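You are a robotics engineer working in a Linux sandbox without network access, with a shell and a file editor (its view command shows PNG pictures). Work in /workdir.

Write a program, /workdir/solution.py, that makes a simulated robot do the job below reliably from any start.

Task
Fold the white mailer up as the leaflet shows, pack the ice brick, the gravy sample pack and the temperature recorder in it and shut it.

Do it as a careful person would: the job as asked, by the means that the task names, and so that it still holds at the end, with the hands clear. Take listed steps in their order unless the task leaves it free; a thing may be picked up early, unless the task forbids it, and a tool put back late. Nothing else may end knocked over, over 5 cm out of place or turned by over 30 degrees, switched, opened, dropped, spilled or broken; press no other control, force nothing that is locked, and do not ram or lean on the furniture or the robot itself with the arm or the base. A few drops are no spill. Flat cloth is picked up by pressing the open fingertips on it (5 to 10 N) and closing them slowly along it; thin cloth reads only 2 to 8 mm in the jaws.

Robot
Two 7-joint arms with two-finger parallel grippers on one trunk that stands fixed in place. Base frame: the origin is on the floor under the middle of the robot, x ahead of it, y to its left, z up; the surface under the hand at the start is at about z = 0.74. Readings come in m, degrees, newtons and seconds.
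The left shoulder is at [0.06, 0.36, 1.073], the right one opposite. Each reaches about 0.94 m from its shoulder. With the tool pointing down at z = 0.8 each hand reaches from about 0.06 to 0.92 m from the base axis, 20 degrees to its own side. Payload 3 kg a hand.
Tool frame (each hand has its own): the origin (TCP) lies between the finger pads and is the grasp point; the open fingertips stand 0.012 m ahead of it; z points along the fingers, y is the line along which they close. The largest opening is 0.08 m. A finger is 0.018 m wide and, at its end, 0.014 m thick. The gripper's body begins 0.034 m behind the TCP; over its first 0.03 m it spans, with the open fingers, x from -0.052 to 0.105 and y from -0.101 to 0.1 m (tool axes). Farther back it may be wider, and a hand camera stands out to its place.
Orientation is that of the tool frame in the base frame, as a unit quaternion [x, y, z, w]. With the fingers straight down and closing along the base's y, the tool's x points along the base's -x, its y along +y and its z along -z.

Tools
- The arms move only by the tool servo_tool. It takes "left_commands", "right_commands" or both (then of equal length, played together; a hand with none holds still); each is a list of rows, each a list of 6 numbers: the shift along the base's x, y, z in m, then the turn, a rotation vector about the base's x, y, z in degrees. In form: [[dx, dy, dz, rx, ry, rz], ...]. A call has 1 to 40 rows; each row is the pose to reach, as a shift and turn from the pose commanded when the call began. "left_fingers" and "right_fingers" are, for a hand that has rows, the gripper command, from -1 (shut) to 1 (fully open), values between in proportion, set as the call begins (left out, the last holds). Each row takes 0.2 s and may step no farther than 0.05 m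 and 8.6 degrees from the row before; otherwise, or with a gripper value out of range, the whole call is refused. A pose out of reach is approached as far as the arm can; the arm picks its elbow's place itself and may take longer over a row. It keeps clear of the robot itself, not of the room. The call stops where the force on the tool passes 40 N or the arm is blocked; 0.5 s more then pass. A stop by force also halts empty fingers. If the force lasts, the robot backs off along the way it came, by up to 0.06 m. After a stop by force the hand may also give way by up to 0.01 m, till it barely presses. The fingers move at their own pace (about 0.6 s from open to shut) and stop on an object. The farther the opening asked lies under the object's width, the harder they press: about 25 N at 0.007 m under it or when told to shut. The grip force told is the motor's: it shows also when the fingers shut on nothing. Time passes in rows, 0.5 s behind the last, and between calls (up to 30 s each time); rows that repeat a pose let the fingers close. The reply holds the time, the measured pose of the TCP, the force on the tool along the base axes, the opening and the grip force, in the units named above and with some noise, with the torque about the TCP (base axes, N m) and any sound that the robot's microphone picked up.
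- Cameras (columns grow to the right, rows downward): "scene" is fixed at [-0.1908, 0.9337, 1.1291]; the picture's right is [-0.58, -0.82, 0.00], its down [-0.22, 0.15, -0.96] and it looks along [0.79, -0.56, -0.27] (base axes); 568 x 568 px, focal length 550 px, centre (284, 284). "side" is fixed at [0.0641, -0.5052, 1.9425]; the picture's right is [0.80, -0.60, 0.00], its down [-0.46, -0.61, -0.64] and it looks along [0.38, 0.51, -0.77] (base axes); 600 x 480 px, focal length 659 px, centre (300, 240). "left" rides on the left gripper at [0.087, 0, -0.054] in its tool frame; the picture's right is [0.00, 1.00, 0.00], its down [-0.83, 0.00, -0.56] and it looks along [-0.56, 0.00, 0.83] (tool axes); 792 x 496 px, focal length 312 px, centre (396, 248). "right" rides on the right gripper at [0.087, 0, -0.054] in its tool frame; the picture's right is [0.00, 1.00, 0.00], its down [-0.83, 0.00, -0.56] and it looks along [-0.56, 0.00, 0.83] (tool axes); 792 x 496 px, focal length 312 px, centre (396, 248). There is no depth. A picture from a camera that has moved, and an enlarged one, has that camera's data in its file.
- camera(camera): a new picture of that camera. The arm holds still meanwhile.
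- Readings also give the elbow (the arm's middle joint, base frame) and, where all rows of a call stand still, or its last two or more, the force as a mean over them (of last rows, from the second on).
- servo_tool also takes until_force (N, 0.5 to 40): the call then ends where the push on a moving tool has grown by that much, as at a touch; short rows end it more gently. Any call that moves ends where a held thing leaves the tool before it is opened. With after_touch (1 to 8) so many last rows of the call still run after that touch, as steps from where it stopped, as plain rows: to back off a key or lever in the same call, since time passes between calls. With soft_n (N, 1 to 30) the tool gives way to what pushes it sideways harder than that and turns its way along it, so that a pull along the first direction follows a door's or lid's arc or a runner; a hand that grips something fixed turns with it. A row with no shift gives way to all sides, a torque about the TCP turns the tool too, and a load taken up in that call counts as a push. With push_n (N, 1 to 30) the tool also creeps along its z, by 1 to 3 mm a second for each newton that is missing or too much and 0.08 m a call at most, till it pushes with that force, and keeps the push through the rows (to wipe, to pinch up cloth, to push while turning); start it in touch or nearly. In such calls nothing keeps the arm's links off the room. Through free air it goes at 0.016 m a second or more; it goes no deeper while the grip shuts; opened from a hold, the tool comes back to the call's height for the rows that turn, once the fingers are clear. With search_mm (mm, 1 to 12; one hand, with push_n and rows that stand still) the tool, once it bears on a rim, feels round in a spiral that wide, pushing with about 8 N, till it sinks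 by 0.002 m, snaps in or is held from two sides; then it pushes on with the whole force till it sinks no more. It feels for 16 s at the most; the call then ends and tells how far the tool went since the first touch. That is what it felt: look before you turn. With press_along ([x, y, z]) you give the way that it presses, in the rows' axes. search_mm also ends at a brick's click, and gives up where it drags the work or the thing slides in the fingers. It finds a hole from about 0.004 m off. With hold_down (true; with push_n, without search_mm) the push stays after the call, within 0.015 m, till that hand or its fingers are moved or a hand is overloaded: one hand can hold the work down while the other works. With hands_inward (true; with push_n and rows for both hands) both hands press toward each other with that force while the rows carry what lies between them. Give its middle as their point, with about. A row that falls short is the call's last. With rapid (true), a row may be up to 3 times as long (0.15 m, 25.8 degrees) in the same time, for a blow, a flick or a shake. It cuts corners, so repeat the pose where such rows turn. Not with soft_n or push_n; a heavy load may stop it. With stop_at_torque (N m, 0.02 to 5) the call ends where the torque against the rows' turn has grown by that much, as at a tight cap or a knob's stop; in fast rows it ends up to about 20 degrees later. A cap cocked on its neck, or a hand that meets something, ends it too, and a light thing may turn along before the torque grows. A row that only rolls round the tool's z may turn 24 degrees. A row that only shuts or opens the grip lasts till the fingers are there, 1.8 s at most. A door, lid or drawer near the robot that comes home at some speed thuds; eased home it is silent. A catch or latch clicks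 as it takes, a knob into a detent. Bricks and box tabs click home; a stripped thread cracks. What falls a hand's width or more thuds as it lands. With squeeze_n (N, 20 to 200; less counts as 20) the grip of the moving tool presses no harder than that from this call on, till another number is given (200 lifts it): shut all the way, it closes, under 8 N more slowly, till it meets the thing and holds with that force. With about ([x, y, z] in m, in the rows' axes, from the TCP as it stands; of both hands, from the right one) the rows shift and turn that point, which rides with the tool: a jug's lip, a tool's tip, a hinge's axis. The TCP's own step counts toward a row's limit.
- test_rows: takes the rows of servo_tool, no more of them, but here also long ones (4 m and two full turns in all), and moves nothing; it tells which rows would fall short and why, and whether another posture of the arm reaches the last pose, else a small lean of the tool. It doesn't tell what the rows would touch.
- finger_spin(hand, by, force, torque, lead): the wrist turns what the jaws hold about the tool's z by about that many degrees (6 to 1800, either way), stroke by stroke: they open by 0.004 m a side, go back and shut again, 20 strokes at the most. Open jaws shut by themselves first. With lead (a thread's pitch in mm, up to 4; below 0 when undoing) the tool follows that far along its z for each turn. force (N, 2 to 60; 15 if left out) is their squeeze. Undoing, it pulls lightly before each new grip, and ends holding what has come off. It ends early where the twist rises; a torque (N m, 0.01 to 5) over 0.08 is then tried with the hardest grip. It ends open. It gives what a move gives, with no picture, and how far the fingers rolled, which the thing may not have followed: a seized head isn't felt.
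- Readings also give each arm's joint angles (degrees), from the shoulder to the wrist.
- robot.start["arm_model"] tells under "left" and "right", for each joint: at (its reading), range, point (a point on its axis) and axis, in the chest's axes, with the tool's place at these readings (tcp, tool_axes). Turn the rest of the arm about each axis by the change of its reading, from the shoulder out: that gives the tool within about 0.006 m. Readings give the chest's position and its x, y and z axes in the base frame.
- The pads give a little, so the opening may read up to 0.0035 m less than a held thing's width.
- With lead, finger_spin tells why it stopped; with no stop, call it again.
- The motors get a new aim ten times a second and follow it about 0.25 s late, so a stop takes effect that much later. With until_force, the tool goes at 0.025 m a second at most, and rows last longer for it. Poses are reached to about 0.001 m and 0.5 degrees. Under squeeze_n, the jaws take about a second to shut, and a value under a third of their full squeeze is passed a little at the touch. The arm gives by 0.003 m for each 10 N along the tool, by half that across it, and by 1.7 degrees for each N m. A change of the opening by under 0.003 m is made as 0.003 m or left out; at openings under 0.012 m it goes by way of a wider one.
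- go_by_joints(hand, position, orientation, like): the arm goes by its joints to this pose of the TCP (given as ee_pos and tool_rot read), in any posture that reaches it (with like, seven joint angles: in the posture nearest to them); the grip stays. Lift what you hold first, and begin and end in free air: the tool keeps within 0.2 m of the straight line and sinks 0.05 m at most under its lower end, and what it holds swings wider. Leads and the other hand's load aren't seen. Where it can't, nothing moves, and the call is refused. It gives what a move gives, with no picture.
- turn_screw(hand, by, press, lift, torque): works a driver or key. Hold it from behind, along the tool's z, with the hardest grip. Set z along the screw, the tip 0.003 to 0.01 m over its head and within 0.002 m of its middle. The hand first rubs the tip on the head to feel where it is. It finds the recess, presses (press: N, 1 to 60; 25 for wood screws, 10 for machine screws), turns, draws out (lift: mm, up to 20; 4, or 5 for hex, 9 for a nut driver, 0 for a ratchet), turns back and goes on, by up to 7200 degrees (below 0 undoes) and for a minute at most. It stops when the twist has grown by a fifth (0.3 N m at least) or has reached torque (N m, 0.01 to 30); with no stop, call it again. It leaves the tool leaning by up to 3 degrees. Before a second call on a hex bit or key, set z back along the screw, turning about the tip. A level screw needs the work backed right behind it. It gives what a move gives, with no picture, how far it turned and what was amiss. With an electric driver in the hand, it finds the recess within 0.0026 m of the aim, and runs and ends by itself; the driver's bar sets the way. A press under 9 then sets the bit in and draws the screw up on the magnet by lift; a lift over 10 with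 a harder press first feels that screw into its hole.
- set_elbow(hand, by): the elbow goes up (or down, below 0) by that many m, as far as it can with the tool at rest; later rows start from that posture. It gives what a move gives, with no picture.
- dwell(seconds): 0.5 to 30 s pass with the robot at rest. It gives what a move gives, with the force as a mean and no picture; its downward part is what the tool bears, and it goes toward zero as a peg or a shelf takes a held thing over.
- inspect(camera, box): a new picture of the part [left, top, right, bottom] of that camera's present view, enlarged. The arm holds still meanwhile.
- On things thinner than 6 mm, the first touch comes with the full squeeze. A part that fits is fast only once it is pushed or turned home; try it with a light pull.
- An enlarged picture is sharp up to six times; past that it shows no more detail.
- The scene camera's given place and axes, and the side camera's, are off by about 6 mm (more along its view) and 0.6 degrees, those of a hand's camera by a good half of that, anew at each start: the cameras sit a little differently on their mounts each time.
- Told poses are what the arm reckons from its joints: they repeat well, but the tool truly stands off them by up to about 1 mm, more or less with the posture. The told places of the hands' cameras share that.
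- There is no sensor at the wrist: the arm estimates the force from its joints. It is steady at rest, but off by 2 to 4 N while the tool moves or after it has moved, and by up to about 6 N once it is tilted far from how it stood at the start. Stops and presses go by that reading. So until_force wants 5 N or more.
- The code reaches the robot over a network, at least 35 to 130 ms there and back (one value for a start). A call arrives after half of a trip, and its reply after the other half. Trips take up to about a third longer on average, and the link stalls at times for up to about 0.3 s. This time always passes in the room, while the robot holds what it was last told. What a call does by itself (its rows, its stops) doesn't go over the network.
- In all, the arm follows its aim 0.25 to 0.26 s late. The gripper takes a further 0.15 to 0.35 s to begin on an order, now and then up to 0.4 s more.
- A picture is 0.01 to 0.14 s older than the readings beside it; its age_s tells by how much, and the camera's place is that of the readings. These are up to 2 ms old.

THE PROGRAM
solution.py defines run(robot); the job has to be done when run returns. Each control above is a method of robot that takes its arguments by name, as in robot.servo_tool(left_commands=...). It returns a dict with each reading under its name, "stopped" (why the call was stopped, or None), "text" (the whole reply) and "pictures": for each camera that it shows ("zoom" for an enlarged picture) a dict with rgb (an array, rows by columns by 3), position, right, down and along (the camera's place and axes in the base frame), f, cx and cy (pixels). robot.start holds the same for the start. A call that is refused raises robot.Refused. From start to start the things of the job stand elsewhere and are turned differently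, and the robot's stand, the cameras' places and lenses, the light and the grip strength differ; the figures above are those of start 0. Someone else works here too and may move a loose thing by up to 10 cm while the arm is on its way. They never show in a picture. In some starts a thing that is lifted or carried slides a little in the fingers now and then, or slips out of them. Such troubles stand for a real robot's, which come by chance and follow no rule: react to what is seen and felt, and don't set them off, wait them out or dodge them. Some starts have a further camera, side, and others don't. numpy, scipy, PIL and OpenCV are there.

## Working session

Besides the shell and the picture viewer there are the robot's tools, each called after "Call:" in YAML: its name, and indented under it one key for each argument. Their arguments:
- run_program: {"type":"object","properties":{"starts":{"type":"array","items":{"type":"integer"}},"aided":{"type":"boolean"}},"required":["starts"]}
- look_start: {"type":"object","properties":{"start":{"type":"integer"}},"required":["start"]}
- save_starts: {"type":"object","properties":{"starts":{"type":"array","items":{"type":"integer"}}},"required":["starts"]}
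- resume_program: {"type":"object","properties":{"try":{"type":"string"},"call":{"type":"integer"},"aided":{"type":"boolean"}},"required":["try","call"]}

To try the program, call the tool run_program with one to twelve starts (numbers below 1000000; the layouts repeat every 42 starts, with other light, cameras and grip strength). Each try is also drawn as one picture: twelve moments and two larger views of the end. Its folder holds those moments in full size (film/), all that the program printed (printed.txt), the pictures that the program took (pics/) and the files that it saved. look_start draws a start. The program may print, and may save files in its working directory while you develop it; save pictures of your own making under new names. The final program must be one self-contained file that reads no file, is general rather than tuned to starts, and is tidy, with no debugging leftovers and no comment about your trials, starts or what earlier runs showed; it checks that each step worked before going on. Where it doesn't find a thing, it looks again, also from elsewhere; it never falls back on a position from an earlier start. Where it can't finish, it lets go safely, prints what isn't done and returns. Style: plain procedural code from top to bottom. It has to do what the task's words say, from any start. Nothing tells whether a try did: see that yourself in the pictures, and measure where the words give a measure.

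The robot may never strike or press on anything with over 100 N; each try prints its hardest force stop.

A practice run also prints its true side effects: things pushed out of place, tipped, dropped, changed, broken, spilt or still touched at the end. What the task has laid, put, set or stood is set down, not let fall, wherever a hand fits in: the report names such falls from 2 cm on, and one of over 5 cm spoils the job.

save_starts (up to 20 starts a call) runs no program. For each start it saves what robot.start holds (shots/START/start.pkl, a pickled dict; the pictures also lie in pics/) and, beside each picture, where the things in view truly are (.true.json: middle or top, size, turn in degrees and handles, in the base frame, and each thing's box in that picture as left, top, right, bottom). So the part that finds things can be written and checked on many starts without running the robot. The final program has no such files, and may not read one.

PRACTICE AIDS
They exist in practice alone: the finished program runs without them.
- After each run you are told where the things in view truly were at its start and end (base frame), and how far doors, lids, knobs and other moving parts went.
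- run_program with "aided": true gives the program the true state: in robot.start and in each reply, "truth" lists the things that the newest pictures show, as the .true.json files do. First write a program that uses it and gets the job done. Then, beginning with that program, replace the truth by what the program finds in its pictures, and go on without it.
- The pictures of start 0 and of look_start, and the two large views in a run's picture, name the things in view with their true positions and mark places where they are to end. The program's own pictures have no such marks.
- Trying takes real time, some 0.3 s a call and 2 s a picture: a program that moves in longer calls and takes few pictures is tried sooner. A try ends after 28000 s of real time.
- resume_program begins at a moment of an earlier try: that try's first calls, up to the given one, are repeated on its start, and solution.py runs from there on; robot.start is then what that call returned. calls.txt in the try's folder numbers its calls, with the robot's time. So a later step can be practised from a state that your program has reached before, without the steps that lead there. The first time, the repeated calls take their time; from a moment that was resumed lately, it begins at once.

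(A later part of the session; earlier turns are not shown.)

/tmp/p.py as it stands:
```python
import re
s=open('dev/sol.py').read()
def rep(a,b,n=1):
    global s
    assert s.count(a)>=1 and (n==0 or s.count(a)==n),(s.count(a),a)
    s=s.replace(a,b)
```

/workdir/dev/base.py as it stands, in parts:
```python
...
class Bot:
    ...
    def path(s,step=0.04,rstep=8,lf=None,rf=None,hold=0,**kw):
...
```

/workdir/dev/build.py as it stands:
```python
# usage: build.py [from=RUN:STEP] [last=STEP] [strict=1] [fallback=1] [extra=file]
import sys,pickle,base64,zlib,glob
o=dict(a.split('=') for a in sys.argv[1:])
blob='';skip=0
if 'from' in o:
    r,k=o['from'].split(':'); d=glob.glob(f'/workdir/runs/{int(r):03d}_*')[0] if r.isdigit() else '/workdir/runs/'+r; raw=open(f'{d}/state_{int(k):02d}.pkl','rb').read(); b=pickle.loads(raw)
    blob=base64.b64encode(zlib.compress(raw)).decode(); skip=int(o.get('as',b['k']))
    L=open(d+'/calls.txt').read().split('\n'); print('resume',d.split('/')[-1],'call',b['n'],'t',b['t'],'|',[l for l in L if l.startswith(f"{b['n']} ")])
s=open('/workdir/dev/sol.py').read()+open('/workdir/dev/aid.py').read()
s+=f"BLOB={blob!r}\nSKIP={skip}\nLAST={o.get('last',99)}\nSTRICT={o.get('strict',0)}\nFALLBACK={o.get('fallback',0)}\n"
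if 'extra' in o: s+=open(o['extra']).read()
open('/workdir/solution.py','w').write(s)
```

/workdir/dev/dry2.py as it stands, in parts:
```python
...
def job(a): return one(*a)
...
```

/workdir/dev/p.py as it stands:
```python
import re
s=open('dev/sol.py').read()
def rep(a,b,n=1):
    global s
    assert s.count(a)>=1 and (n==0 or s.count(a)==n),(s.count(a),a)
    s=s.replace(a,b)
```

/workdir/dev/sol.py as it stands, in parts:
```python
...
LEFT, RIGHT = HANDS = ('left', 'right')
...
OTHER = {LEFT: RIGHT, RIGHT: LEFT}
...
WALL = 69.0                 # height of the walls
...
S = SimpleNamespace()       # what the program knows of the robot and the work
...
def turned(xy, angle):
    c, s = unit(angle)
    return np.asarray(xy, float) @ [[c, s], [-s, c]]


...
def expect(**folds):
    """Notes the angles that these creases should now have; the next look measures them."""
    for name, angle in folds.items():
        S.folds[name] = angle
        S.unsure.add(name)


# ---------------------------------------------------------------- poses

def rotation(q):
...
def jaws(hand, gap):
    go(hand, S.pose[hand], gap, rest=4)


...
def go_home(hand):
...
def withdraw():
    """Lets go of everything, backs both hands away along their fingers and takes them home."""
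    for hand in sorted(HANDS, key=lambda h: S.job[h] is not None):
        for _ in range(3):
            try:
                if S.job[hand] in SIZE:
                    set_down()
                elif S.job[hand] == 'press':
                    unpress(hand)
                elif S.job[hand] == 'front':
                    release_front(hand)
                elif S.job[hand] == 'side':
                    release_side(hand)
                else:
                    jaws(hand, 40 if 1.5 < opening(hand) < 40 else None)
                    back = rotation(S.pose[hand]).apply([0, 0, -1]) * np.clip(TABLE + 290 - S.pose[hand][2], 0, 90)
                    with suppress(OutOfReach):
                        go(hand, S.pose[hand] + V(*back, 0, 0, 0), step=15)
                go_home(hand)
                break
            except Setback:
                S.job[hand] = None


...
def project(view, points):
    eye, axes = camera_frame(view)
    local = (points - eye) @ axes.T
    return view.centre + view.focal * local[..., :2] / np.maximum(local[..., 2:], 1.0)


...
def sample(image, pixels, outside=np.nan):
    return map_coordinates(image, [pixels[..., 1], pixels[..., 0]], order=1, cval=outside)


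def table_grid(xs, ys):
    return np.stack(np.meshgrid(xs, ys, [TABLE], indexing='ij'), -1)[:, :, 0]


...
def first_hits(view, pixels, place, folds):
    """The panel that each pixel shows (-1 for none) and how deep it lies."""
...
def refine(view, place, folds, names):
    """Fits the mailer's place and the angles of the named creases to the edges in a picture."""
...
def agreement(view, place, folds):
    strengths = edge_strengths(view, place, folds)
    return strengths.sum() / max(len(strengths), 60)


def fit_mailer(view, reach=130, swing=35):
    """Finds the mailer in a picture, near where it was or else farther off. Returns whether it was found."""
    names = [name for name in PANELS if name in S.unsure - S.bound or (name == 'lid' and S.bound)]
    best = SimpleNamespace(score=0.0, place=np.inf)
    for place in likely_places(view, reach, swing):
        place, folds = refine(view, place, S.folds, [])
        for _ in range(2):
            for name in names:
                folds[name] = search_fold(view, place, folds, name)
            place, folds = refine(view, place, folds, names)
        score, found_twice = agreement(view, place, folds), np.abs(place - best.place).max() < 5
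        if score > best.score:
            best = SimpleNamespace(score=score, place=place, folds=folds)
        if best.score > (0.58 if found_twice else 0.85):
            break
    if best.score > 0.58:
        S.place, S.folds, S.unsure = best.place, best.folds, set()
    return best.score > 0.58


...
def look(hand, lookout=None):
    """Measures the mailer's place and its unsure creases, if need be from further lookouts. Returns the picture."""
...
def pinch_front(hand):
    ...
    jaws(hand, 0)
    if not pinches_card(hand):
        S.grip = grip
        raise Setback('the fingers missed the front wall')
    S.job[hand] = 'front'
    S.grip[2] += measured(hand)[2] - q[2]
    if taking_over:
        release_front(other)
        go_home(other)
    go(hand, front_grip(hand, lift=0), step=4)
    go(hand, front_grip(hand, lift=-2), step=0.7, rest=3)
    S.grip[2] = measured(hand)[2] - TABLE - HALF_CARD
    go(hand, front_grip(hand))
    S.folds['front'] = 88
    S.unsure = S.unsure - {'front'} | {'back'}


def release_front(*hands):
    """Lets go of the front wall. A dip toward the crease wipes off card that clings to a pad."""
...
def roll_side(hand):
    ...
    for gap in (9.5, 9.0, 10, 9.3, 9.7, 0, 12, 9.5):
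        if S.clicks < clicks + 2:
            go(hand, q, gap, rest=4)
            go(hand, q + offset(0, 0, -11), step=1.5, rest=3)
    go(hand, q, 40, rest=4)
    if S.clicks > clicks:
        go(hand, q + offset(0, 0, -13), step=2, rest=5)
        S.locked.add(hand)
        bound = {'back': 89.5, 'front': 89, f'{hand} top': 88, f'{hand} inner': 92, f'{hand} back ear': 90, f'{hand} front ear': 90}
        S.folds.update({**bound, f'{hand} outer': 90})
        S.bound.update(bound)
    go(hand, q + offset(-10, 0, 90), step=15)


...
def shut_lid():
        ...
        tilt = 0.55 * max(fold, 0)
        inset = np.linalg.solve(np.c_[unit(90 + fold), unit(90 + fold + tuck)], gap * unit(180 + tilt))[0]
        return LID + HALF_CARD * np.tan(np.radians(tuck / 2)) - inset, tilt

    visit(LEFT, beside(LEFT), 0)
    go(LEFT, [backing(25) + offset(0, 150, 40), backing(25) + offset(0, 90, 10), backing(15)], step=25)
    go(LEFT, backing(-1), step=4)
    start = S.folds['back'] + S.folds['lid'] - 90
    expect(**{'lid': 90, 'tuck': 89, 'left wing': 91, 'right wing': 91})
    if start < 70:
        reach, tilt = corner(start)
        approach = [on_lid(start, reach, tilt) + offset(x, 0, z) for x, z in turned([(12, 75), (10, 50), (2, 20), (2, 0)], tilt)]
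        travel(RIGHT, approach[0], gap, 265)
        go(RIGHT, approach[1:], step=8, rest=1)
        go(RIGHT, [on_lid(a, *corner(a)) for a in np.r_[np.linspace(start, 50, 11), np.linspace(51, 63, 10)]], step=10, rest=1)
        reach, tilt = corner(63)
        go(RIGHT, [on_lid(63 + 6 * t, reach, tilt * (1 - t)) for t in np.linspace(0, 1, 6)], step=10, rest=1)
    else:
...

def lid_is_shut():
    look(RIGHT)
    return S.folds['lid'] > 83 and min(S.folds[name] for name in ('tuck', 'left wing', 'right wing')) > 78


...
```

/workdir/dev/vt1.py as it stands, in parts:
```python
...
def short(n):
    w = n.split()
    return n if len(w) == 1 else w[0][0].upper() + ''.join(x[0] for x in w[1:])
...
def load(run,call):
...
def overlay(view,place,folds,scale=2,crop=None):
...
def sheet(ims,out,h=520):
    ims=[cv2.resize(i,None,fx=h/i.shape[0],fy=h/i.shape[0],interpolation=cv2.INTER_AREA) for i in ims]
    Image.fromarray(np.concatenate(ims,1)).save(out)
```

```bash
cd /workdir && cat /tmp/r0.txt /tmp/r1.txt | grep -v start5 | awk '{for(i=1;i<=NF;i++) if($i ~ /^a0\./) a=substr($i,2); if (a<0.78) print}' | cut -c1-110 | head -50; cat /tmp/r0.txt /tmp/r1.txt | grep -oE ' [0-9]+s ' | sort -n | uniq -c | tr '\n' ' '; grep -B1 -A3 'CHECK.*FAIL' runs/078_start{9,14,15,16}/log.txt | grep -E 'V |CHECK' | sed -E 's/ tilt0//; s/ moved\[[^]]*\]//' | cut -c1-170 | head -30
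```

```text
078_start15 389 look:652 ok  a0.67 5s [ 3.5  2.6 -0.9] 
078_start15 399 look:652 ok  a0.72 7s [ 2.3  2.2 -0.1] 
078_start15 401 look:652 ok  a0.71 6s [ 2.6  2.2 -0.2] 
078_start15 409 look:652 ok  a0.73 9s [2.  2.7 0.2] 
078_start2 294 look:652 ok  a0.77 4s [0.3 1.3 0.1] 
078_start2 313 look:652 ok  a0.77 6s [ 0.4  1.5 -0.1] 
078_start2 375 look:652 ok  a0.77 6s [ 0.7  1.9 -0.3] 
078_start2 390 look:652 ok  a0.75 5s [ 0.7  1.8 -0.1] 
078_start2 400 look:652 ok  a0.77 6s [ 3.4  1.3 -2. ] 
078_start2 410 look:652 ok  a0.76 7s [ 0.6  1.3 -0.6] 
078_start2 412 look:652 ok  a0.75 5s [ 1.4  1.2 -1. ] 
078_start2 420 look:652 ok  a0.77 7s [ 0.4  2.  -0.5] 
078_start8 303 look:652 ok  a0.76 3s [-1.1  2.9  0.2] 
078_start8 362 look:652 ok  a0.74 4s [-0.4 -1.5  0.1] 
078_start8 377 look:652 ok  a0.76 4s [-0.7  1.   0.2] 
078_start8 388 look:652 ok BIG a0.69 5s [ 1.3  4.4 -2.1] 
078_start8 398 look:652 ok  a0.70 6s [-1.2  3.5 -0.3] 
078_start8 400 look:652 ok  a0.70 5s [-1.3  3.5 -0.3] 
078_start8 408 look:652 ok  a0.74 6s [-0.5  3.9  0.1] 
078_start14 325 look:652 ok  a0.75 4s [-0.4 -0.4  0.5] 
078_start14 408 look:652 ok  a0.77 4s [1.  1.  0.3] 
078_start14 419 look:652 ok  a0.65 4s [ 1.8  0.2 -1.1] 
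078_start14 432 look:652 ok  a0.73 11s [ 1.6  2.3 -0.6] 
078_start14 434 look:652 ok  a0.68 4s [ 1.4  1.1 -0.8] 
078_start14 442 look:652 ok  a0.72 5s [ 0.7  1.7 -0.3] 
078_start16 354 look:652 ok  a0.75 5s [ 0.5  2.5 -0.5] 
078_start16 372 look:652 ok  a0.75 5s [0.9 2.4 0.3] 
078_start16 414 look:652 ok  a0.75 5s [-0.8  3.   0.1] 
078_start16 434 look:652 ok  a0.77 6s [-0.5  2.  -0.1] 
078_start3 272 look:652 ok  a0.70 6s [ 1.2  0.2 -0.2] 
078_start3 316 look:652 ok  a0.77 7s [0.4 2.4 0.5] 
078_start3 333 look:652 ok  a0.72 4s [ 0.5 -0.9  0.5] 
078_start3 348 look:652 ok  a0.69 6s [0.5 2.9 0.2] 
078_start3 358 look:652 ok  a0.67 4s [ 2.   2.9 -1.5] 
078_start3 368 look:652 ok  a0.71 5s [-0.2  2.9 -0. ] 
078_start3 370 look:652 ok  a0.69 4s [-0.   2.6 -0.2] 
078_start3 378 look:652 ok  a0.65 5s [-0.7  3.1 -0.2] 
078_start3 392 look:652 ok  a0.75 3s [ 1.  -0.4 -0.4] 
     35  0s       33  1s       77  2s       28  3s       59  4s       33  5s       21  6s        9  7s        4  8s        1  9s        5  10s        1  11s        2  12s        1  13s        1  17s        2  18s  runs/078_start9/log.txt-V r ok a0.92/177 3s at[548.2 84.2 -0.4] err[1.2 2.2 -0.4] lid=86/92 tuck=89/88 Lw=33 Rw=91/94
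runs/078_start9/log.txt:CHECK lid_is_shut FAILED
runs/078_start9/log.txt-V r ok a0.90/154 2s at[547.2 84. -0. ] err[0.2 2. -0. ] back=90/91 lid=90/92 Rw?=91/94
runs/078_start9/log.txt-V r ok a0.92/178 4s at[547.6 84.3 -0.1] err[0.6 2.3 -0.1] lid=88/92 tuck=89/88 Lw=32 Rw=91/94
runs/078_start9/log.txt:CHECK lid_is_shut FAILED
runs/078_start9/log.txt-V r ok a0.88/178 1s at[547.4 84.5 0.1] err[0.4 2.5 0.1] back=90/91 lid=88/92 Rw?=91/94
runs/078_start9/log.txt-V r ok a0.93/178 4s at[547.6 84.8 -0. ] err[0.6 2.8 -0. ] lid=88/92 tuck=89/88 Lw=33 Rw=91/94
runs/078_start9/log.txt:CHECK lid_is_shut FAILED
runs/078_start14/log.txt-V l ok a0.87/221 3s at[543.5 31.9 0.6] err[-0.5 -1.1 0.6] front=88/88 back=88/88 Lo=90/90 Lt=15/69 Li=59/109 Lbe?=83/90 Lw?=0/6
runs/078_start14/log.txt:CHECK side_is_locked FAILED
runs/078_start14/log.txt-V r ok a0.87/170 4s at[550.8 80.8 -0.7] err[-0.2 0.8 0.3] lid=88/91 tuck=89/88 Lw=34 Rw=91/94
runs/078_start14/log.txt:CHECK lid_is_shut FAILED
runs/078_start14/log.txt-V r ok a0.83/175 2s at[550.7 81.1 -0.8] err[-0.3 1.1 0.2] back=90/91 lid=89/91 Rw?=91/94
runs/078_start14/log.txt-V r ok a0.87/173 4s at[551.3 81.4 -0.8] err[0.3 1.4 0.2] lid=87/92 tuck=89/88 Lw=37 Rw=91/94
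runs/078_start14/log.txt:CHECK lid_is_shut FAILED
runs/078_start14/log.txt-V r ok a0.87/173 2s at[551.5 81. -1. ] err[0.5 1. -0. ] back=90/91 lid=87/92 Rw?=91/94
runs/078_start14/log.txt-V r ok a0.84/175 4s at[550.9 81.1 -0.8] err[-0.1 1.1 0.2] lid=88/92 tuck=89/88 Lw=34 Rw=91/94
runs/078_start14/log.txt:CHECK lid_is_shut FAILED
runs/078_start15/log.txt-V r ok a0.88/161 3s at[551.6 85.4 0.6] err[0.6 1.4 0.6] lid=90/91 tuck=78/88 Lw=34 Rw=91/94
runs/078_start15/log.txt:CHECK lid_is_shut FAILED
runs/078_start15/log.txt-V r ok a0.87/164 1s at[551.7 85.4 0.5] err[0.7 1.4 0.5] back=90/91 lid=89/91 tuck?=78/88 Rw?=91/94
runs/078_start15/log.txt-V r ok a0.93/174 3s at[552.4 86. 0.2] err[1.4 2. 0.2] lid=87/92 tuck=89/88 Lw=35 Rw=91/94
runs/078_start15/log.txt:CHECK lid_is_shut FAILED
runs/078_start15/log.txt-V r ok a0.90/166 2s at[551.8 85.9 0.5] err[0.8 1.9 0.5] back=90/91 lid=89/92 Rw?=91/94
runs/078_start15/log.txt-V r ok a0.95/174 3s at[552.5 86. 0.4] err[0.5 2. 0.4] lid=87/92 tuck=89/88 Lw=33 Rw=91/94
runs/078_start15/log.txt:CHECK lid_is_shut FAILED
runs/078_start16/log.txt:CHECK is_packed FAILED
runs/078_start16/log.txt-V r ok a0.88/167 4s at[536.3 84. -0.1] err[-0.7 2. -0.1] lid=90/91 tuck=78/88 Lw=91 Ro?=87/90 Rw=91/94
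runs/078_start16/log.txt:CHECK lid_is_shut FAILED
runs/078_start16/log.txt-V r ok a0.93/178 3s at[537.1 84.4 -0.3] err[0.1 2.4 -0.3] lid=88/92 tuck=89/88 Lw=35 Ro?=87/90 Rw=91/94
```

```bash
cd /workdir && cat > /tmp/t.py <<'E'
exec(open('/workdir/dev/vt1.py').read())
ims=[]
for r,c in (('078_start3',378),('078_start8',388),('078_start3',392)):
    view,place,folds,b,j=load(r,c); sol.fit_mailer(view)
    ims.append(overlay(view,S.place,S.folds))
sheet(ims,'/tmp/m.png',480)
E
python3 /tmp/t.py
```

```text
(no output)
```

View /tmp/m.png

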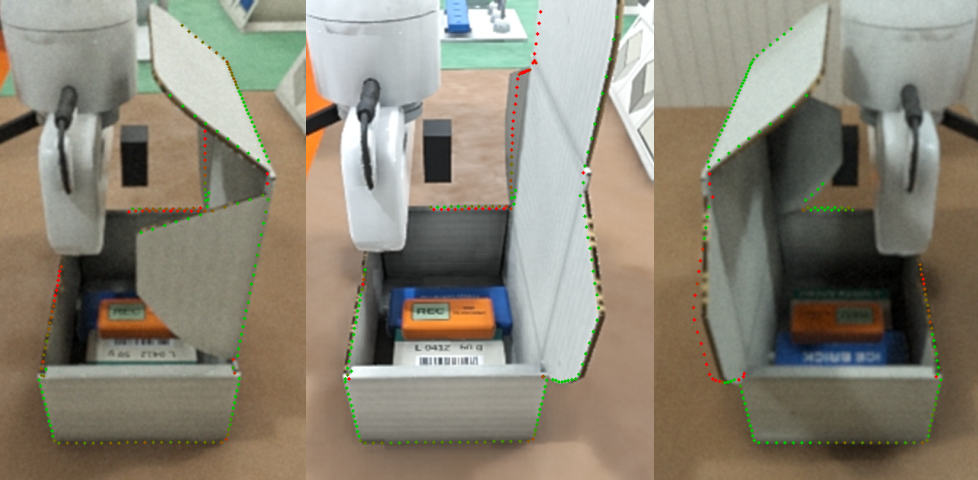

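```bash
cd /workdir && python3 - <<'E'
exec(open('/workdir/dev/p.py').read())
rep("""    best = SimpleNamespace(score=0.0, place=np.inf)
""","""    bumped = [name for name in ('left wing', 'right wing') if S.bound and name not in S.bound and name not in names]
    best = SimpleNamespace(score=0.0, place=np.inf)
""")
rep("""            place, folds = refine(view, place, folds, names)
        score,""","""            place, folds = refine(view, place, folds, names + bumped)
        score,""")
rep("""    expect(**{'lid': 90, 'tuck': 89, 'left wing': 91, 'right wing': 91})
""","""    bind({'tuck': 89, 'left wing': 91, 'right wing': 91})
    expect(lid=90)
""")
rep("""        bound = {'back': 89.5, 'front': 89, f'{hand} top': 88, f'{hand} inner': 92, f'{hand} back ear': 90, f'{hand} front ear': 90}
        S.folds.update({**bound, f'{hand} outer': 90})
        S.bound.update(bound)
""","""        bind({'back': 89.5, 'front': 89, f'{hand} top': 88, f'{hand} inner': 92, f'{hand} back ear': 90, f'{hand} front ear': 90})
        expect(**{f'{hand} outer': 90})
""")
rep("""# ---------------------------------------------------------------- poses
""","""def bind(folds):
    \"\"\"Notes the angles of creases that the mailer's other panels now hold fast.\"\"\"
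    S.folds.update(folds)
    S.bound.update(folds)


# ---------------------------------------------------------------- poses
""")
rep("""def lid_is_shut():
    look(RIGHT)
    return S.folds['lid'] > 83 and min(S.folds[name] for name in ('tuck', 'left wing', 'right wing')) > 78
""","""def stray_card(view):
    \"\"\"How many square mm of white, such as a flap that missed the tray, show around the mailer's outline.\"\"\"
    xs, ys = np.arange(-110, 111), np.arange(-150, 151)
    points = table_grid(xs, ys).reshape(-1, 3)
    pixels = project(view, np.c_[S.place[:2] + turned(points[:, :2], S.place[2]), points[:, 2] + WALL])
    card = (first_hits(view, pixels, S.place, S.folds)[0] >= 0).reshape(len(xs), len(ys))
    return ((sample(view.white, pixels) > 0.12) & (cv2.dilate(card.astype(np.uint8), np.ones((11, 11))).ravel() == 0)).sum()


def lid_is_shut():
    view = look(RIGHT)
    return S.folds['lid'] > 83 and stray_card(view) < 400
""")
open('dev/sol.py','w').write(s)
E
cat > /tmp/t.py <<'E'
exec(open('/workdir/dev/vt1.py').read())
for st in (2,3,6,8,9,11,14,15,16):
    r=f'078_start{st}'; fs=sorted(glob.glob(f'/workdir/runs/{r}/views/*_mailer.pkl'))
    view,place,folds,b,j=load(r,int(os.path.basename(fs[-1])[:4])); bind({'tuck': 89, 'left wing': 91, 'right wing': 91})
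    ok=sol.fit_mailer(view); a=stray_card(view); lid=S.folds['lid']
    print(st,ok,round(agreement(view,S.place,S.folds),2),S.place-place,round(lid),a,S.leaflet)
for r,c in (('078_start3',378),('078_start8',388),('078_start3',392),('078_start3',358),('078_start15',389),('078_start14',419),('078_start8',408),('078_start16',434),('078_start2',400)):
    view,place,folds,b,j=load(r,c); sol.fit_mailer(view)
    print(r,c,round(agreement(view,S.place,S.folds),2),S.place-place,{short(n):(round(S.folds[n]),round(folds.get(n,-99))) for n in ('left wing','right wing','lid','tuck')})
E
python3 /tmp/t.py
```

```text
2 True 0.96 [-0.1  1.6  0.3] 86 0 [856. 280.]
3 True 0.93 [ 0.1  2.7 -0.2] 86 0 [812. 276.]
6 True 0.95 [ 0.4  1.2 -0.2] 87 0 [768. 364.]
8 True 0.92 [-0.9  1.  -0.5] 87 0 [804. 352.]
9 True 0.94 [ 0.9  2.9 -0.1] 87 684 [772. 220.]
11 True 0.92 [0.5 2.6 0.4] 86 178 [800. 404.]
14 True 0.87 [0.3 1.1 0. ] 87 976 [776. 424.]
15 True 0.93 [0.4 2.1 0.4] 87 72 [884. 544.]
16 True 0.92 [ 0.5  2.1 -0.5] 86 1017 [760. 368.]
078_start3 378 0.66 [-0.8  2.8 -0.2] {'Lw': (-8, 6), 'Rw': (91, 93), 'lid': (1, 0), 'tuck': (58, 57)}
078_start8 388 0.69 [-0.7  4.  -0.6] {'Lw': (5, 5), 'Rw': (-1, 1), 'lid': (-1, -1), 'tuck': (0, -99)}
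078_start3 392 0.84 [ 0.7 -0.1 -0.7] {'Lw': (6, 6), 'Rw': (107, 100), 'lid': (1, 0), 'tuck': (58, 57)}
078_start3 358 0.72 [ 0.2  2.3 -0.2] {'Lw': (-8, 6), 'Rw': (1, 1), 'lid': (0, 0), 'tuck': (0, -99)}
078_start15 389 0.71 [ 2.7  3.  -0.4] {'Lw': (4, 3), 'Rw': (0, 1), 'lid': (0, 0), 'tuck': (0, -99)}
078_start14 419 0.74 [ 1.8  0.7 -1.2] {'Lw': (-6, 6), 'Rw': (-1, 1), 'lid': (1, 0), 'tuck': (0, -99)}
078_start8 408 0.74 [-0.3  4.   0. ] {'Lw': (1, 5), 'Rw': (93, 94), 'lid': (0, -1), 'tuck': (56, 56)}
078_start16 434 0.79 [-0.1  2.8 -0.3] {'Lw': (4, 6), 'Rw': (91, 94), 'lid': (0, -1), 'tuck': (58, -99)}
078_start2 400 0.83 [ 1.1  1.2 -0.6] {'Lw': (-8, 5), 'Rw': (0, 1), 'lid': (0, 0), 'tuck': (0, -99)}
```

```bash
cd /workdir && cat > /tmp/t.py <<'E'
exec(open('/workdir/dev/vt1.py').read())
ims=[]
for st in (9,14,16):
    r=f'078_start{st}'; fs=sorted(glob.glob(f'/workdir/runs/{r}/views/*_mailer.pkl'))
    view,place,folds,b,j=load(r,int(os.path.basename(fs[-1])[:4])); bind({'tuck': 89, 'left wing': 91, 'right wing': 91})
    ok=sol.fit_mailer(view)
    w=view.white>0.12; view.rgb[w]=view.rgb[w]*[0.8,0.8,1.3]; view.rgb=np.clip(view.rgb,0,255)
    ims.append(overlay(view,S.place,S.folds,crop=(260,40,540,400)))
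sheet(ims,'/tmp/m.png',600)
E
python3 /tmp/t.py
```

```text
(no output)
```

View /tmp/m.png

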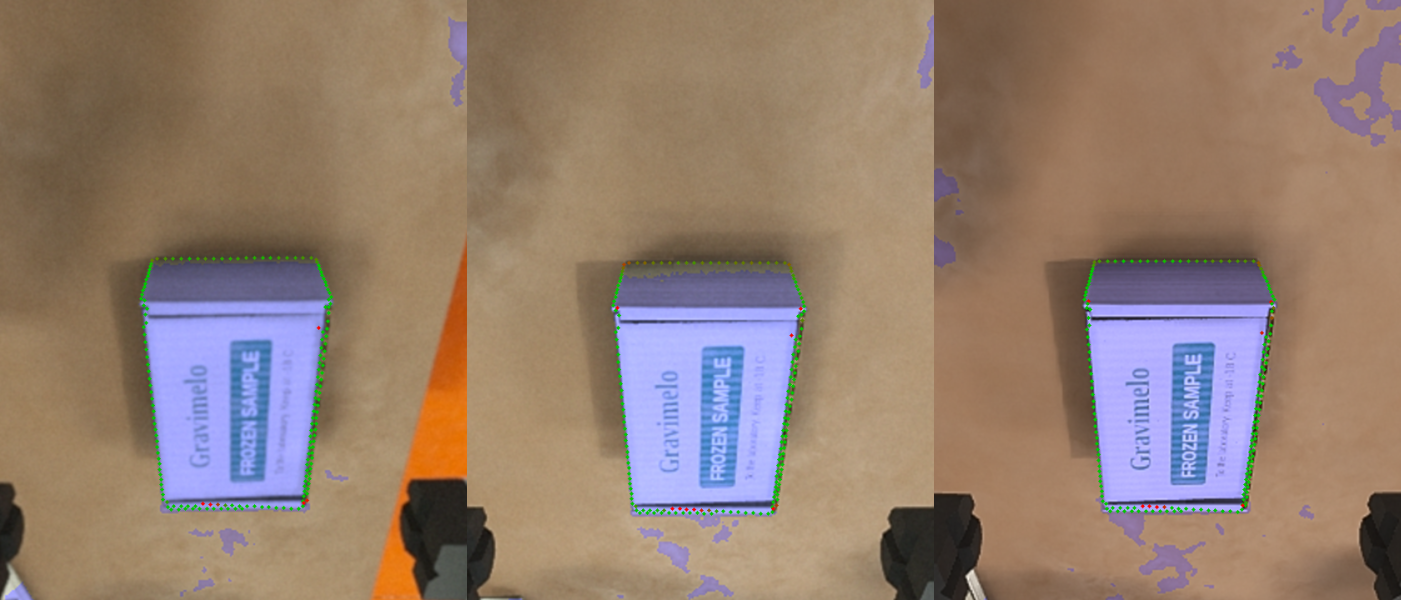

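```bash
cd /workdir && python3 - <<'E'
exec(open('/workdir/dev/p.py').read())
rep("""    card = (first_hits(view, pixels, S.place, S.folds)[0] >= 0).reshape(len(xs), len(ys))
    return ((sample(view.white, pixels) > 0.12) & (cv2.dilate(card.astype(np.uint8), np.ones((11, 11))).ravel() == 0)).sum()
""","""    white, card = sample(view.white, pixels), first_hits(view, pixels, S.place, S.folds)[0] >= 0
    around = cv2.dilate(card.reshape(len(xs), len(ys)).astype(np.uint8), np.ones((11, 11))).ravel() == 0
    return (white[around] > 0.65 * np.nanmedian(white[card])).sum()
""")
rep("S.folds['lid'] > 83 and","S.folds['lid'] > 82 and")
open('dev/sol.py','w').write(s)
E
cat > /tmp/t.py <<'E'
exec(open('/workdir/dev/vt1.py').read())
for st in (2,3,6,8,9,11,14,15,16):
    r=f'078_start{st}'; fs=sorted(glob.glob(f'/workdir/runs/{r}/views/*_mailer.pkl'))
    view,place,folds,b,j=load(r,int(os.path.basename(fs[-1])[:4])); bind({'tuck': 89, 'left wing': 91, 'right wing': 91})
    ok=sol.fit_mailer(view); print(st,round(S.folds['lid']),stray_card(view),end=' | ')
E
python3 /tmp/t.py; echo; sed -n 60,140p dev/dry2.py
```

```text
2 86 0 | 3 86 0 | 6 87 0 | 8 87 0 | 9 87 0 | 11 86 0 | 14 87 0 | 15 87 0 | 16 86 0 | 
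        s.n+=1; hs=[h for h in HANDS if h+'_commands' in k]; p0=dict(s.p); R0=dict(s.R); W={}; w=where()
        def note(key,v,t):
            if key not in W or v<W[key][0]: W[key]=(v,t)
        for h in HANDS:
            if h+'_fingers' in k:
                s.g[h]=g=(k[h+'_fingers']+1)*40
                if g==0 and 'pinch_front' in w or 'fold_tuck' in w and g==0 and 'hold_side' not in w: s.g[h]=2.5
                if g==0 and('hold_side' in w or 'roll_side' in w and 'nudge' not in w and 'pinch' not in w): s.g[h]=9.2
                if 'pick' in w and g<50: s.g[h]=g+7
        N=len(k[hs[0]+'_commands']); s.t+=N*.2+.6
        assert 1<=N<=40 and all(len(k[h+'_commands'])==N for h in hs),w
        transit=not any(x in w for x in('carry','crease_back','raise_side','roll_side','swing_ear','fold_','shut_lid','lift_front','nudge','press')) or 'look' in w.split('<')[0] or 'pinch' in w or 'hold_side' in w or 'release' in w
        for i in range(N):
            for h in hs:
                r=k[h+'_commands'][i]; p=p0[h]+r[:3]; R=Rot.from_rotvec(r[3:],degrees=True)*R0[h]
                if np.linalg.norm(p-s.p[h])>.05 or np.degrees((R*s.R[h].inv()).magnitude())>8.6: note('STEP',-1,f'row {i} {np.degrees((R*s.R[h].inv()).magnitude()):.1f}')
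                s.p[h],s.R[h]=p,R
            if i%2 and i<N-1: continue
            for h in hs:
                s.q[h],e=ik(h,s.p[h],s.R[h],s.q[h],iters=30)
                if e>1e-3: note(h+' reach',-e*1000,f'row {i}/{N} {s.q[h].round()}')
                if abs(s.q[h][5])<12 and VERB: note(h+' j6',abs(s.q[h][5]),f'row {i} {s.q[h].round()}')
                p,R,g=s.hand(h); P=parts(g,sol.SIGN[h])
                for n,pts in samples(P).items():
                    w_=pts@R.T+p; z=w_[:,2].min()-740
                    if z<6 and not n.startswith(('tip','fin')): note(h+' table',z,n)
                    d=(w_[w_[:,2]<740+230,:2]-S.leaflet).min(1) if S.leaflet is not None else []
                    if len(d) and d.max()>-5: note(h+' leaflet',-d.max(),n)
                if transit and p[2]<740+330:
                    for n,pts in cardpts().items():
                        for kk,d in sdf(P,(pts-p)@R).items():
                            if d<5 and not(kk.startswith(('tip','fin')) and(n=='front' or 'side' in w or 'press' in w)): note(h+' card',d-1.5,kk+'/'+n+f' row {i}/{N}')
            d,t=armarm(s.q['left'],s.q['right'])
            if d<8: note('arm',d,t+f' row {i}/{N} {s.q[LEFT].round()} {s.q[RIGHT].round()}')
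            if np.linalg.norm(s.p['left']-s.p['right'])<.27:
                d,t=handhand(s.hand('left'),s.hand('right'))
                if d<8: note('hand',d,t+f' row {i}/{N}')
        if W:
            D=s.REP.setdefault(w,{})
            for a,b in W.items():
                if a not in D or b[0]<D[a][0]: D[a]=b
        if TRACE and any(t in w.split('<')[0] for t in TRACE): print(w,s.q[LEFT].round(),s.q[RIGHT].round())
        if 'curl_front' in w and N==18: r=s.rep(); r[hs[0]+'_ee_pos']=s.p[hs[0]]+[0,0,.005]; return r
        txt='heard: click, click' if 'roll_side' in w and N==11 else ''
        return s.rep(txt)
CARD=0; VERB=0; TRACE=()
LEAF={0:(870,400)}
def one(n,last=99,place=None):
    r=Dry(n); tp=lambda t,o=0:V(t['centre'][0]*1000,t['centre'][1]*1000,wrap(t['yaw']+o))
    first=[True]
    def fit_mailer(view,*a):
        if first[0]: S.place=tp(r.T['white mailer'],90) if place is None else V(*place); first[0]=False
        S.unsure=set(); return True
    def table(view): S.table_corner=V(380,-330); S.leaflet=V(800,330)
    sol.fit_mailer=fit_mailer; sol.take_picture=lambda h:None; sol.measure_table=table; sol.calibrate=lambda v:True
    sol.fit_item=lambda v,k:S.items[k] if k in S.items else tp(r.T[k])
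    def is_packed(k): sol.look(RIGHT,sol.pose(RIGHT,-15,-20,290,-90)); return True
    sol.is_packed=is_packed
    sol.begin(r); steps=sol.job_steps()
    out=[]
    try:
        for st in steps[:last+1]: sol.achieve(*st[1:])
        sol.withdraw()
    except sol.Failure as e: out.append(f'FAIL {st[0]}')
    out+= [f'  {w} '+'; '.join(f'{a} {b[0]:.0f} {b[1]}' for a,b in W.items()) for w,W in r.REP.items() if CARD or not all('card' in a for a in W)][:7]
    return f'start {n} {tp(r.T["white mailer"],90) if place is None else place} calls {r.n} t {r.t:.0f}\n'+'\n'.join(out)
def job(a): return one(*a)
if __name__=='__main__':
    from multiprocessing import Pool
    last=int(sys.argv[1])
    import os; exec(os.environ.get('SET',''))
    for o in Pool(2,maxtasksperchild=1).imap(job,[(int(n),last) for n in sys.argv[2:]]): print(o,flush=True)
```

```bash
cd /workdir && export OMP_NUM_THREADS=1 OPENBLAS_NUM_THREADS=1; time timeout 570 python3 dev/dry2.py 3 0 1 4 5 16 18 19 8 13 15 12 7 2>&1 | cut -c1-220
```

```text
start 0 [456. 249.   0.] calls 94 t 237
  go_home:371<look:667<pinch_front:961<hold_front:1034<crease_back:1185 arm -15 j6/l7 row 2/20 [-25. -12.  27. 136.   7.  55. -92.] [ 39.  20.  18. 102.  -9.  59.  21.]
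start 1 [435. 200. -12.] calls 85 t 219
  go_home:371<look:667<pinch_front:961<hold_front:1034<crease_back:1185 arm -14 j6/l7 row 2/20 [-19. -12.  22. 136.   5.  55. -91.] [ 28.  22.  31. 102. -15.  60.  25.]
start 4 [382. 284.  18.] calls 94 t 242
  go_home:371<look:667<pinch_front:961<hold_front:1034<crease_back:1185 arm -14 j6/l7 row 2/20 [-23. -12.  25. 136.   6.  55. -92.] [ 37.  20.  21. 102. -11.  59.  22.]
start 5 [470. 168.  11.] calls 94 t 234
  go_home:371<look:667<pinch_front:961<hold_front:1034<crease_back:1185 arm -15 j6/l7 row 2/20 [-26. -13.  28. 136.   7.  55. -92.] [ 35.  21.  23. 102. -11.  59.  22.]
start 16 [473. 165. -23.] calls 94 t 234
  go_home:371<look:667<pinch_front:961<hold_front:1034<crease_back:1185 arm -13 j6/l7 row 2/20 [-18. -12.  21. 136.   5.  55. -91.] [ 30.  22.  29. 102. -14.  60.  24.]
start 18 [480. 222.  16.] calls 85 t 222
  go_home:371<look:667<pinch_front:961<hold_front:1034<crease_back:1185 arm -15 j6/l7 row 2/20 [-25. -12.  27. 136.   7.  55. -92.] [ 36.  21.  22. 102. -11.  59.  22.]
start 19 [529. 244. -23.] calls 85 t 216

start 8 [508. 188.  28.] calls 94 t 240
  go_home:371<look:667<pinch_front:961<hold_front:1034<crease_back:1185 arm -14 j6/l7 row 2/20 [-21. -12.  23. 136.   6.  55. -91.] [ 36.  21.  22. 102. -11.  59.  22.]
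start 13 [509. 205.  -1.] calls 94 t 238
  go_home:371<look:667<pinch_front:961<hold_front:1034<crease_back:1185 arm -14 j6/l7 row 2/20 [-23. -12.  25. 136.   6.  55. -92.] [ 36.  21.  22. 102. -11.  59.  22.]
start 15 [535. 204. -12.] calls 85 t 219

start 12 [608. 291.  71.] calls 85 t 225

start 7 [543. 179. -98.] calls 84 t 211

real	0m48.105s
user	1m33.697s
sys	0m0.604s
```

```bash
cd /workdir && python3 - <<'E'
exec(open('/workdir/dev/p.py').read())
rep("""        if S.job[hand] == 'front':
            S.job[hand] = None
            jaws(hand, 40 if S.locked""","""        if S.job[hand] == 'front':
            if S.job[OTHER[hand]] is None:
                go_home(OTHER[hand])
            S.job[hand] = None
            jaws(hand, 40 if S.locked""")
rep("""            go_home(other)
            release_front(hand)
        elif""","""            release_front(hand)
        elif""")
rep("""    release_front(hand)
    go_home(LEFT)
    look(RIGHT)
    return True""","""    release_front(hand)
    look(RIGHT)
    return True""")
open('dev/sol.py','w').write(s)
E
export OMP_NUM_THREADS=1 OPENBLAS_NUM_THREADS=1; timeout 570 python3 dev/dry2.py 18 0 4 17 10 2>&1 | cut -c1-200; python3 dev/build.py; cp dev/sol.py dev/sol_084.py
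```

```text
multiprocessing.pool.RemoteTraceback: 
"""
Traceback (most recent call last):
  File "/workdir/dev/dry2.py", line 126, in job
    def job(a): return one(*a)
                       ~~~^^^^
  File "/workdir/dev/dry2.py", line 121, in one
    for st in steps[:last+1]: sol.achieve(*st[1:])
                              ~~~~~~~~~~~^^^^^^^^^
  File "/workdir/dev/sol.py", line 1514, in achieve
    if part and part(*arguments):
                ~~~~^^^^^^^^^^^^
  File "/workdir/dev/sol.py", line 1504, in lid_is_shut
    return S.folds['lid'] > 82 and stray_card(view) < 400
                                   ~~~~~~~~~~^^^^^^
  File "/workdir/dev/sol.py", line 1496, in stray_card
    pixels = project(view, np.c_[S.place[:2] + turned(points[:, :2], S.place[2]), points[:, 2] + WALL])
  File "/workdir/dev/sol.py", line 449, in project
    eye, axes = camera_frame(view)
                ~~~~~~~~~~~~^^^^^^
  File "/workdir/dev/sol.py", line 444, in camera_frame
    mount = S.mount[view.hand]
                    ^^^^^^^^^
AttributeError: 'NoneType' object has no attribute 'hand'
"""

The above exception was the direct cause of the following exception:

Traceback (most recent call last):
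  File "/workdir/dev/dry2.py", line 131, in <module>
    for o in Pool(2,maxtasksperchild=1).imap(job,[(int(n),last) for n in sys.argv[2:]]): print(o,flush=True)
             ~~~~~~~~~~~~~~~~~~~~~~~~~~~~~~~^^^^^^^^^^^^^^^^^^^^^^^^^^^^^^^^^^^^^^^^^^^
AttributeError: 'NoneType' object has no attribute 'hand'
```

```bash
cd /workdir && sed -i 's/    sol.is_packed=is_packed/    sol.is_packed=is_packed; sol.stray_card=lambda v:0/' dev/dry2.py; export OMP_NUM_THREADS=1 OPENBLAS_NUM_THREADS=1; timeout 570 python3 dev/dry2.py 18 0 4 17 10 2>&1 | cut -c1-200; python3 dev/build.py; cp dev/sol.py dev/sol_084.py
```

```text
start 0 [456. 249.   0.] calls 336 t 956
  roll_side:1342 arm 3 j6/l7 row 14/15 [ 44.  29. -14. 127.  17.  25.  16.] [ 18.  27.  17. 131. -22.  24. -37.]
  roll_side:1343 arm 4 j6/l7 row 0/7 [ 44.  30. -14. 127.  17.  25.  16.] [ 18.  27.  17. 131. -22.  24. -37.]
  roll_side:1344 arm 8 j6/l7 row 0/6 [ 43.  30. -14. 128.  17.  24.  15.] [ 18.  27.  17. 131. -22.  24. -37.]
start 4 [382. 284.  18.] calls 336 t 961
  roll_side:1342 arm 3 j6/l7 row 14/15 [ 44.  29. -14. 127.  17.  25.  16.] [ 18.  27.  17. 131. -22.  24. -37.]
  roll_side:1343 arm 4 j6/l7 row 0/7 [ 44.  30. -14. 127.  17.  25.  16.] [ 18.  27.  17. 131. -22.  24. -37.]
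  roll_side:1344 arm 8 j6/l7 row 0/6 [ 43.  30. -14. 128.  17.  24.  15.] [ 18.  27.  17. 131. -22.  24. -37.]
start 17 [561. 145. -10.] calls 325 t 933
  roll_side:1342 arm 3 j6/l7 row 14/15 [ 44.  29. -14. 127.  17.  25.  16.] [ 18.  27.  17. 131. -22.  24. -37.]
  roll_side:1343 arm 4 j6/l7 row 0/7 [ 44.  30. -14. 127.  17.  25.  16.] [ 18.  27.  17. 131. -22.  24. -37.]
  roll_side:1344 arm 8 j6/l7 row 0/6 [ 43.  30. -14. 128.  17.  24.  15.] [ 18.  27.  17. 131. -22.  24. -37.]
start 10 [626. 175.  38.] calls 325 t 940
  press:391<lift_front:1149<raise_front:1105 left leaflet 3 wrist
  press:394<lift_front:1149<raise_front:1105 left leaflet 3 wrist
  press:399<lift_front:1149<raise_front:1105 left leaflet 3 wrist
  press:401<lift_front:1149<raise_front:1105 left leaflet 3 wrist
  unpress:410<lift_front:1165<raise_front:1105 left leaflet 2 wrist
  lift_front:1167<raise_front:1105 left leaflet 5 wrist
  roll_side:1342 arm 3 j6/l7 row 14/15 [ 44.  29. -14. 127.  17.  25.  16.] [ 18.  27.  17. 131. -22.  24. -37.]
```

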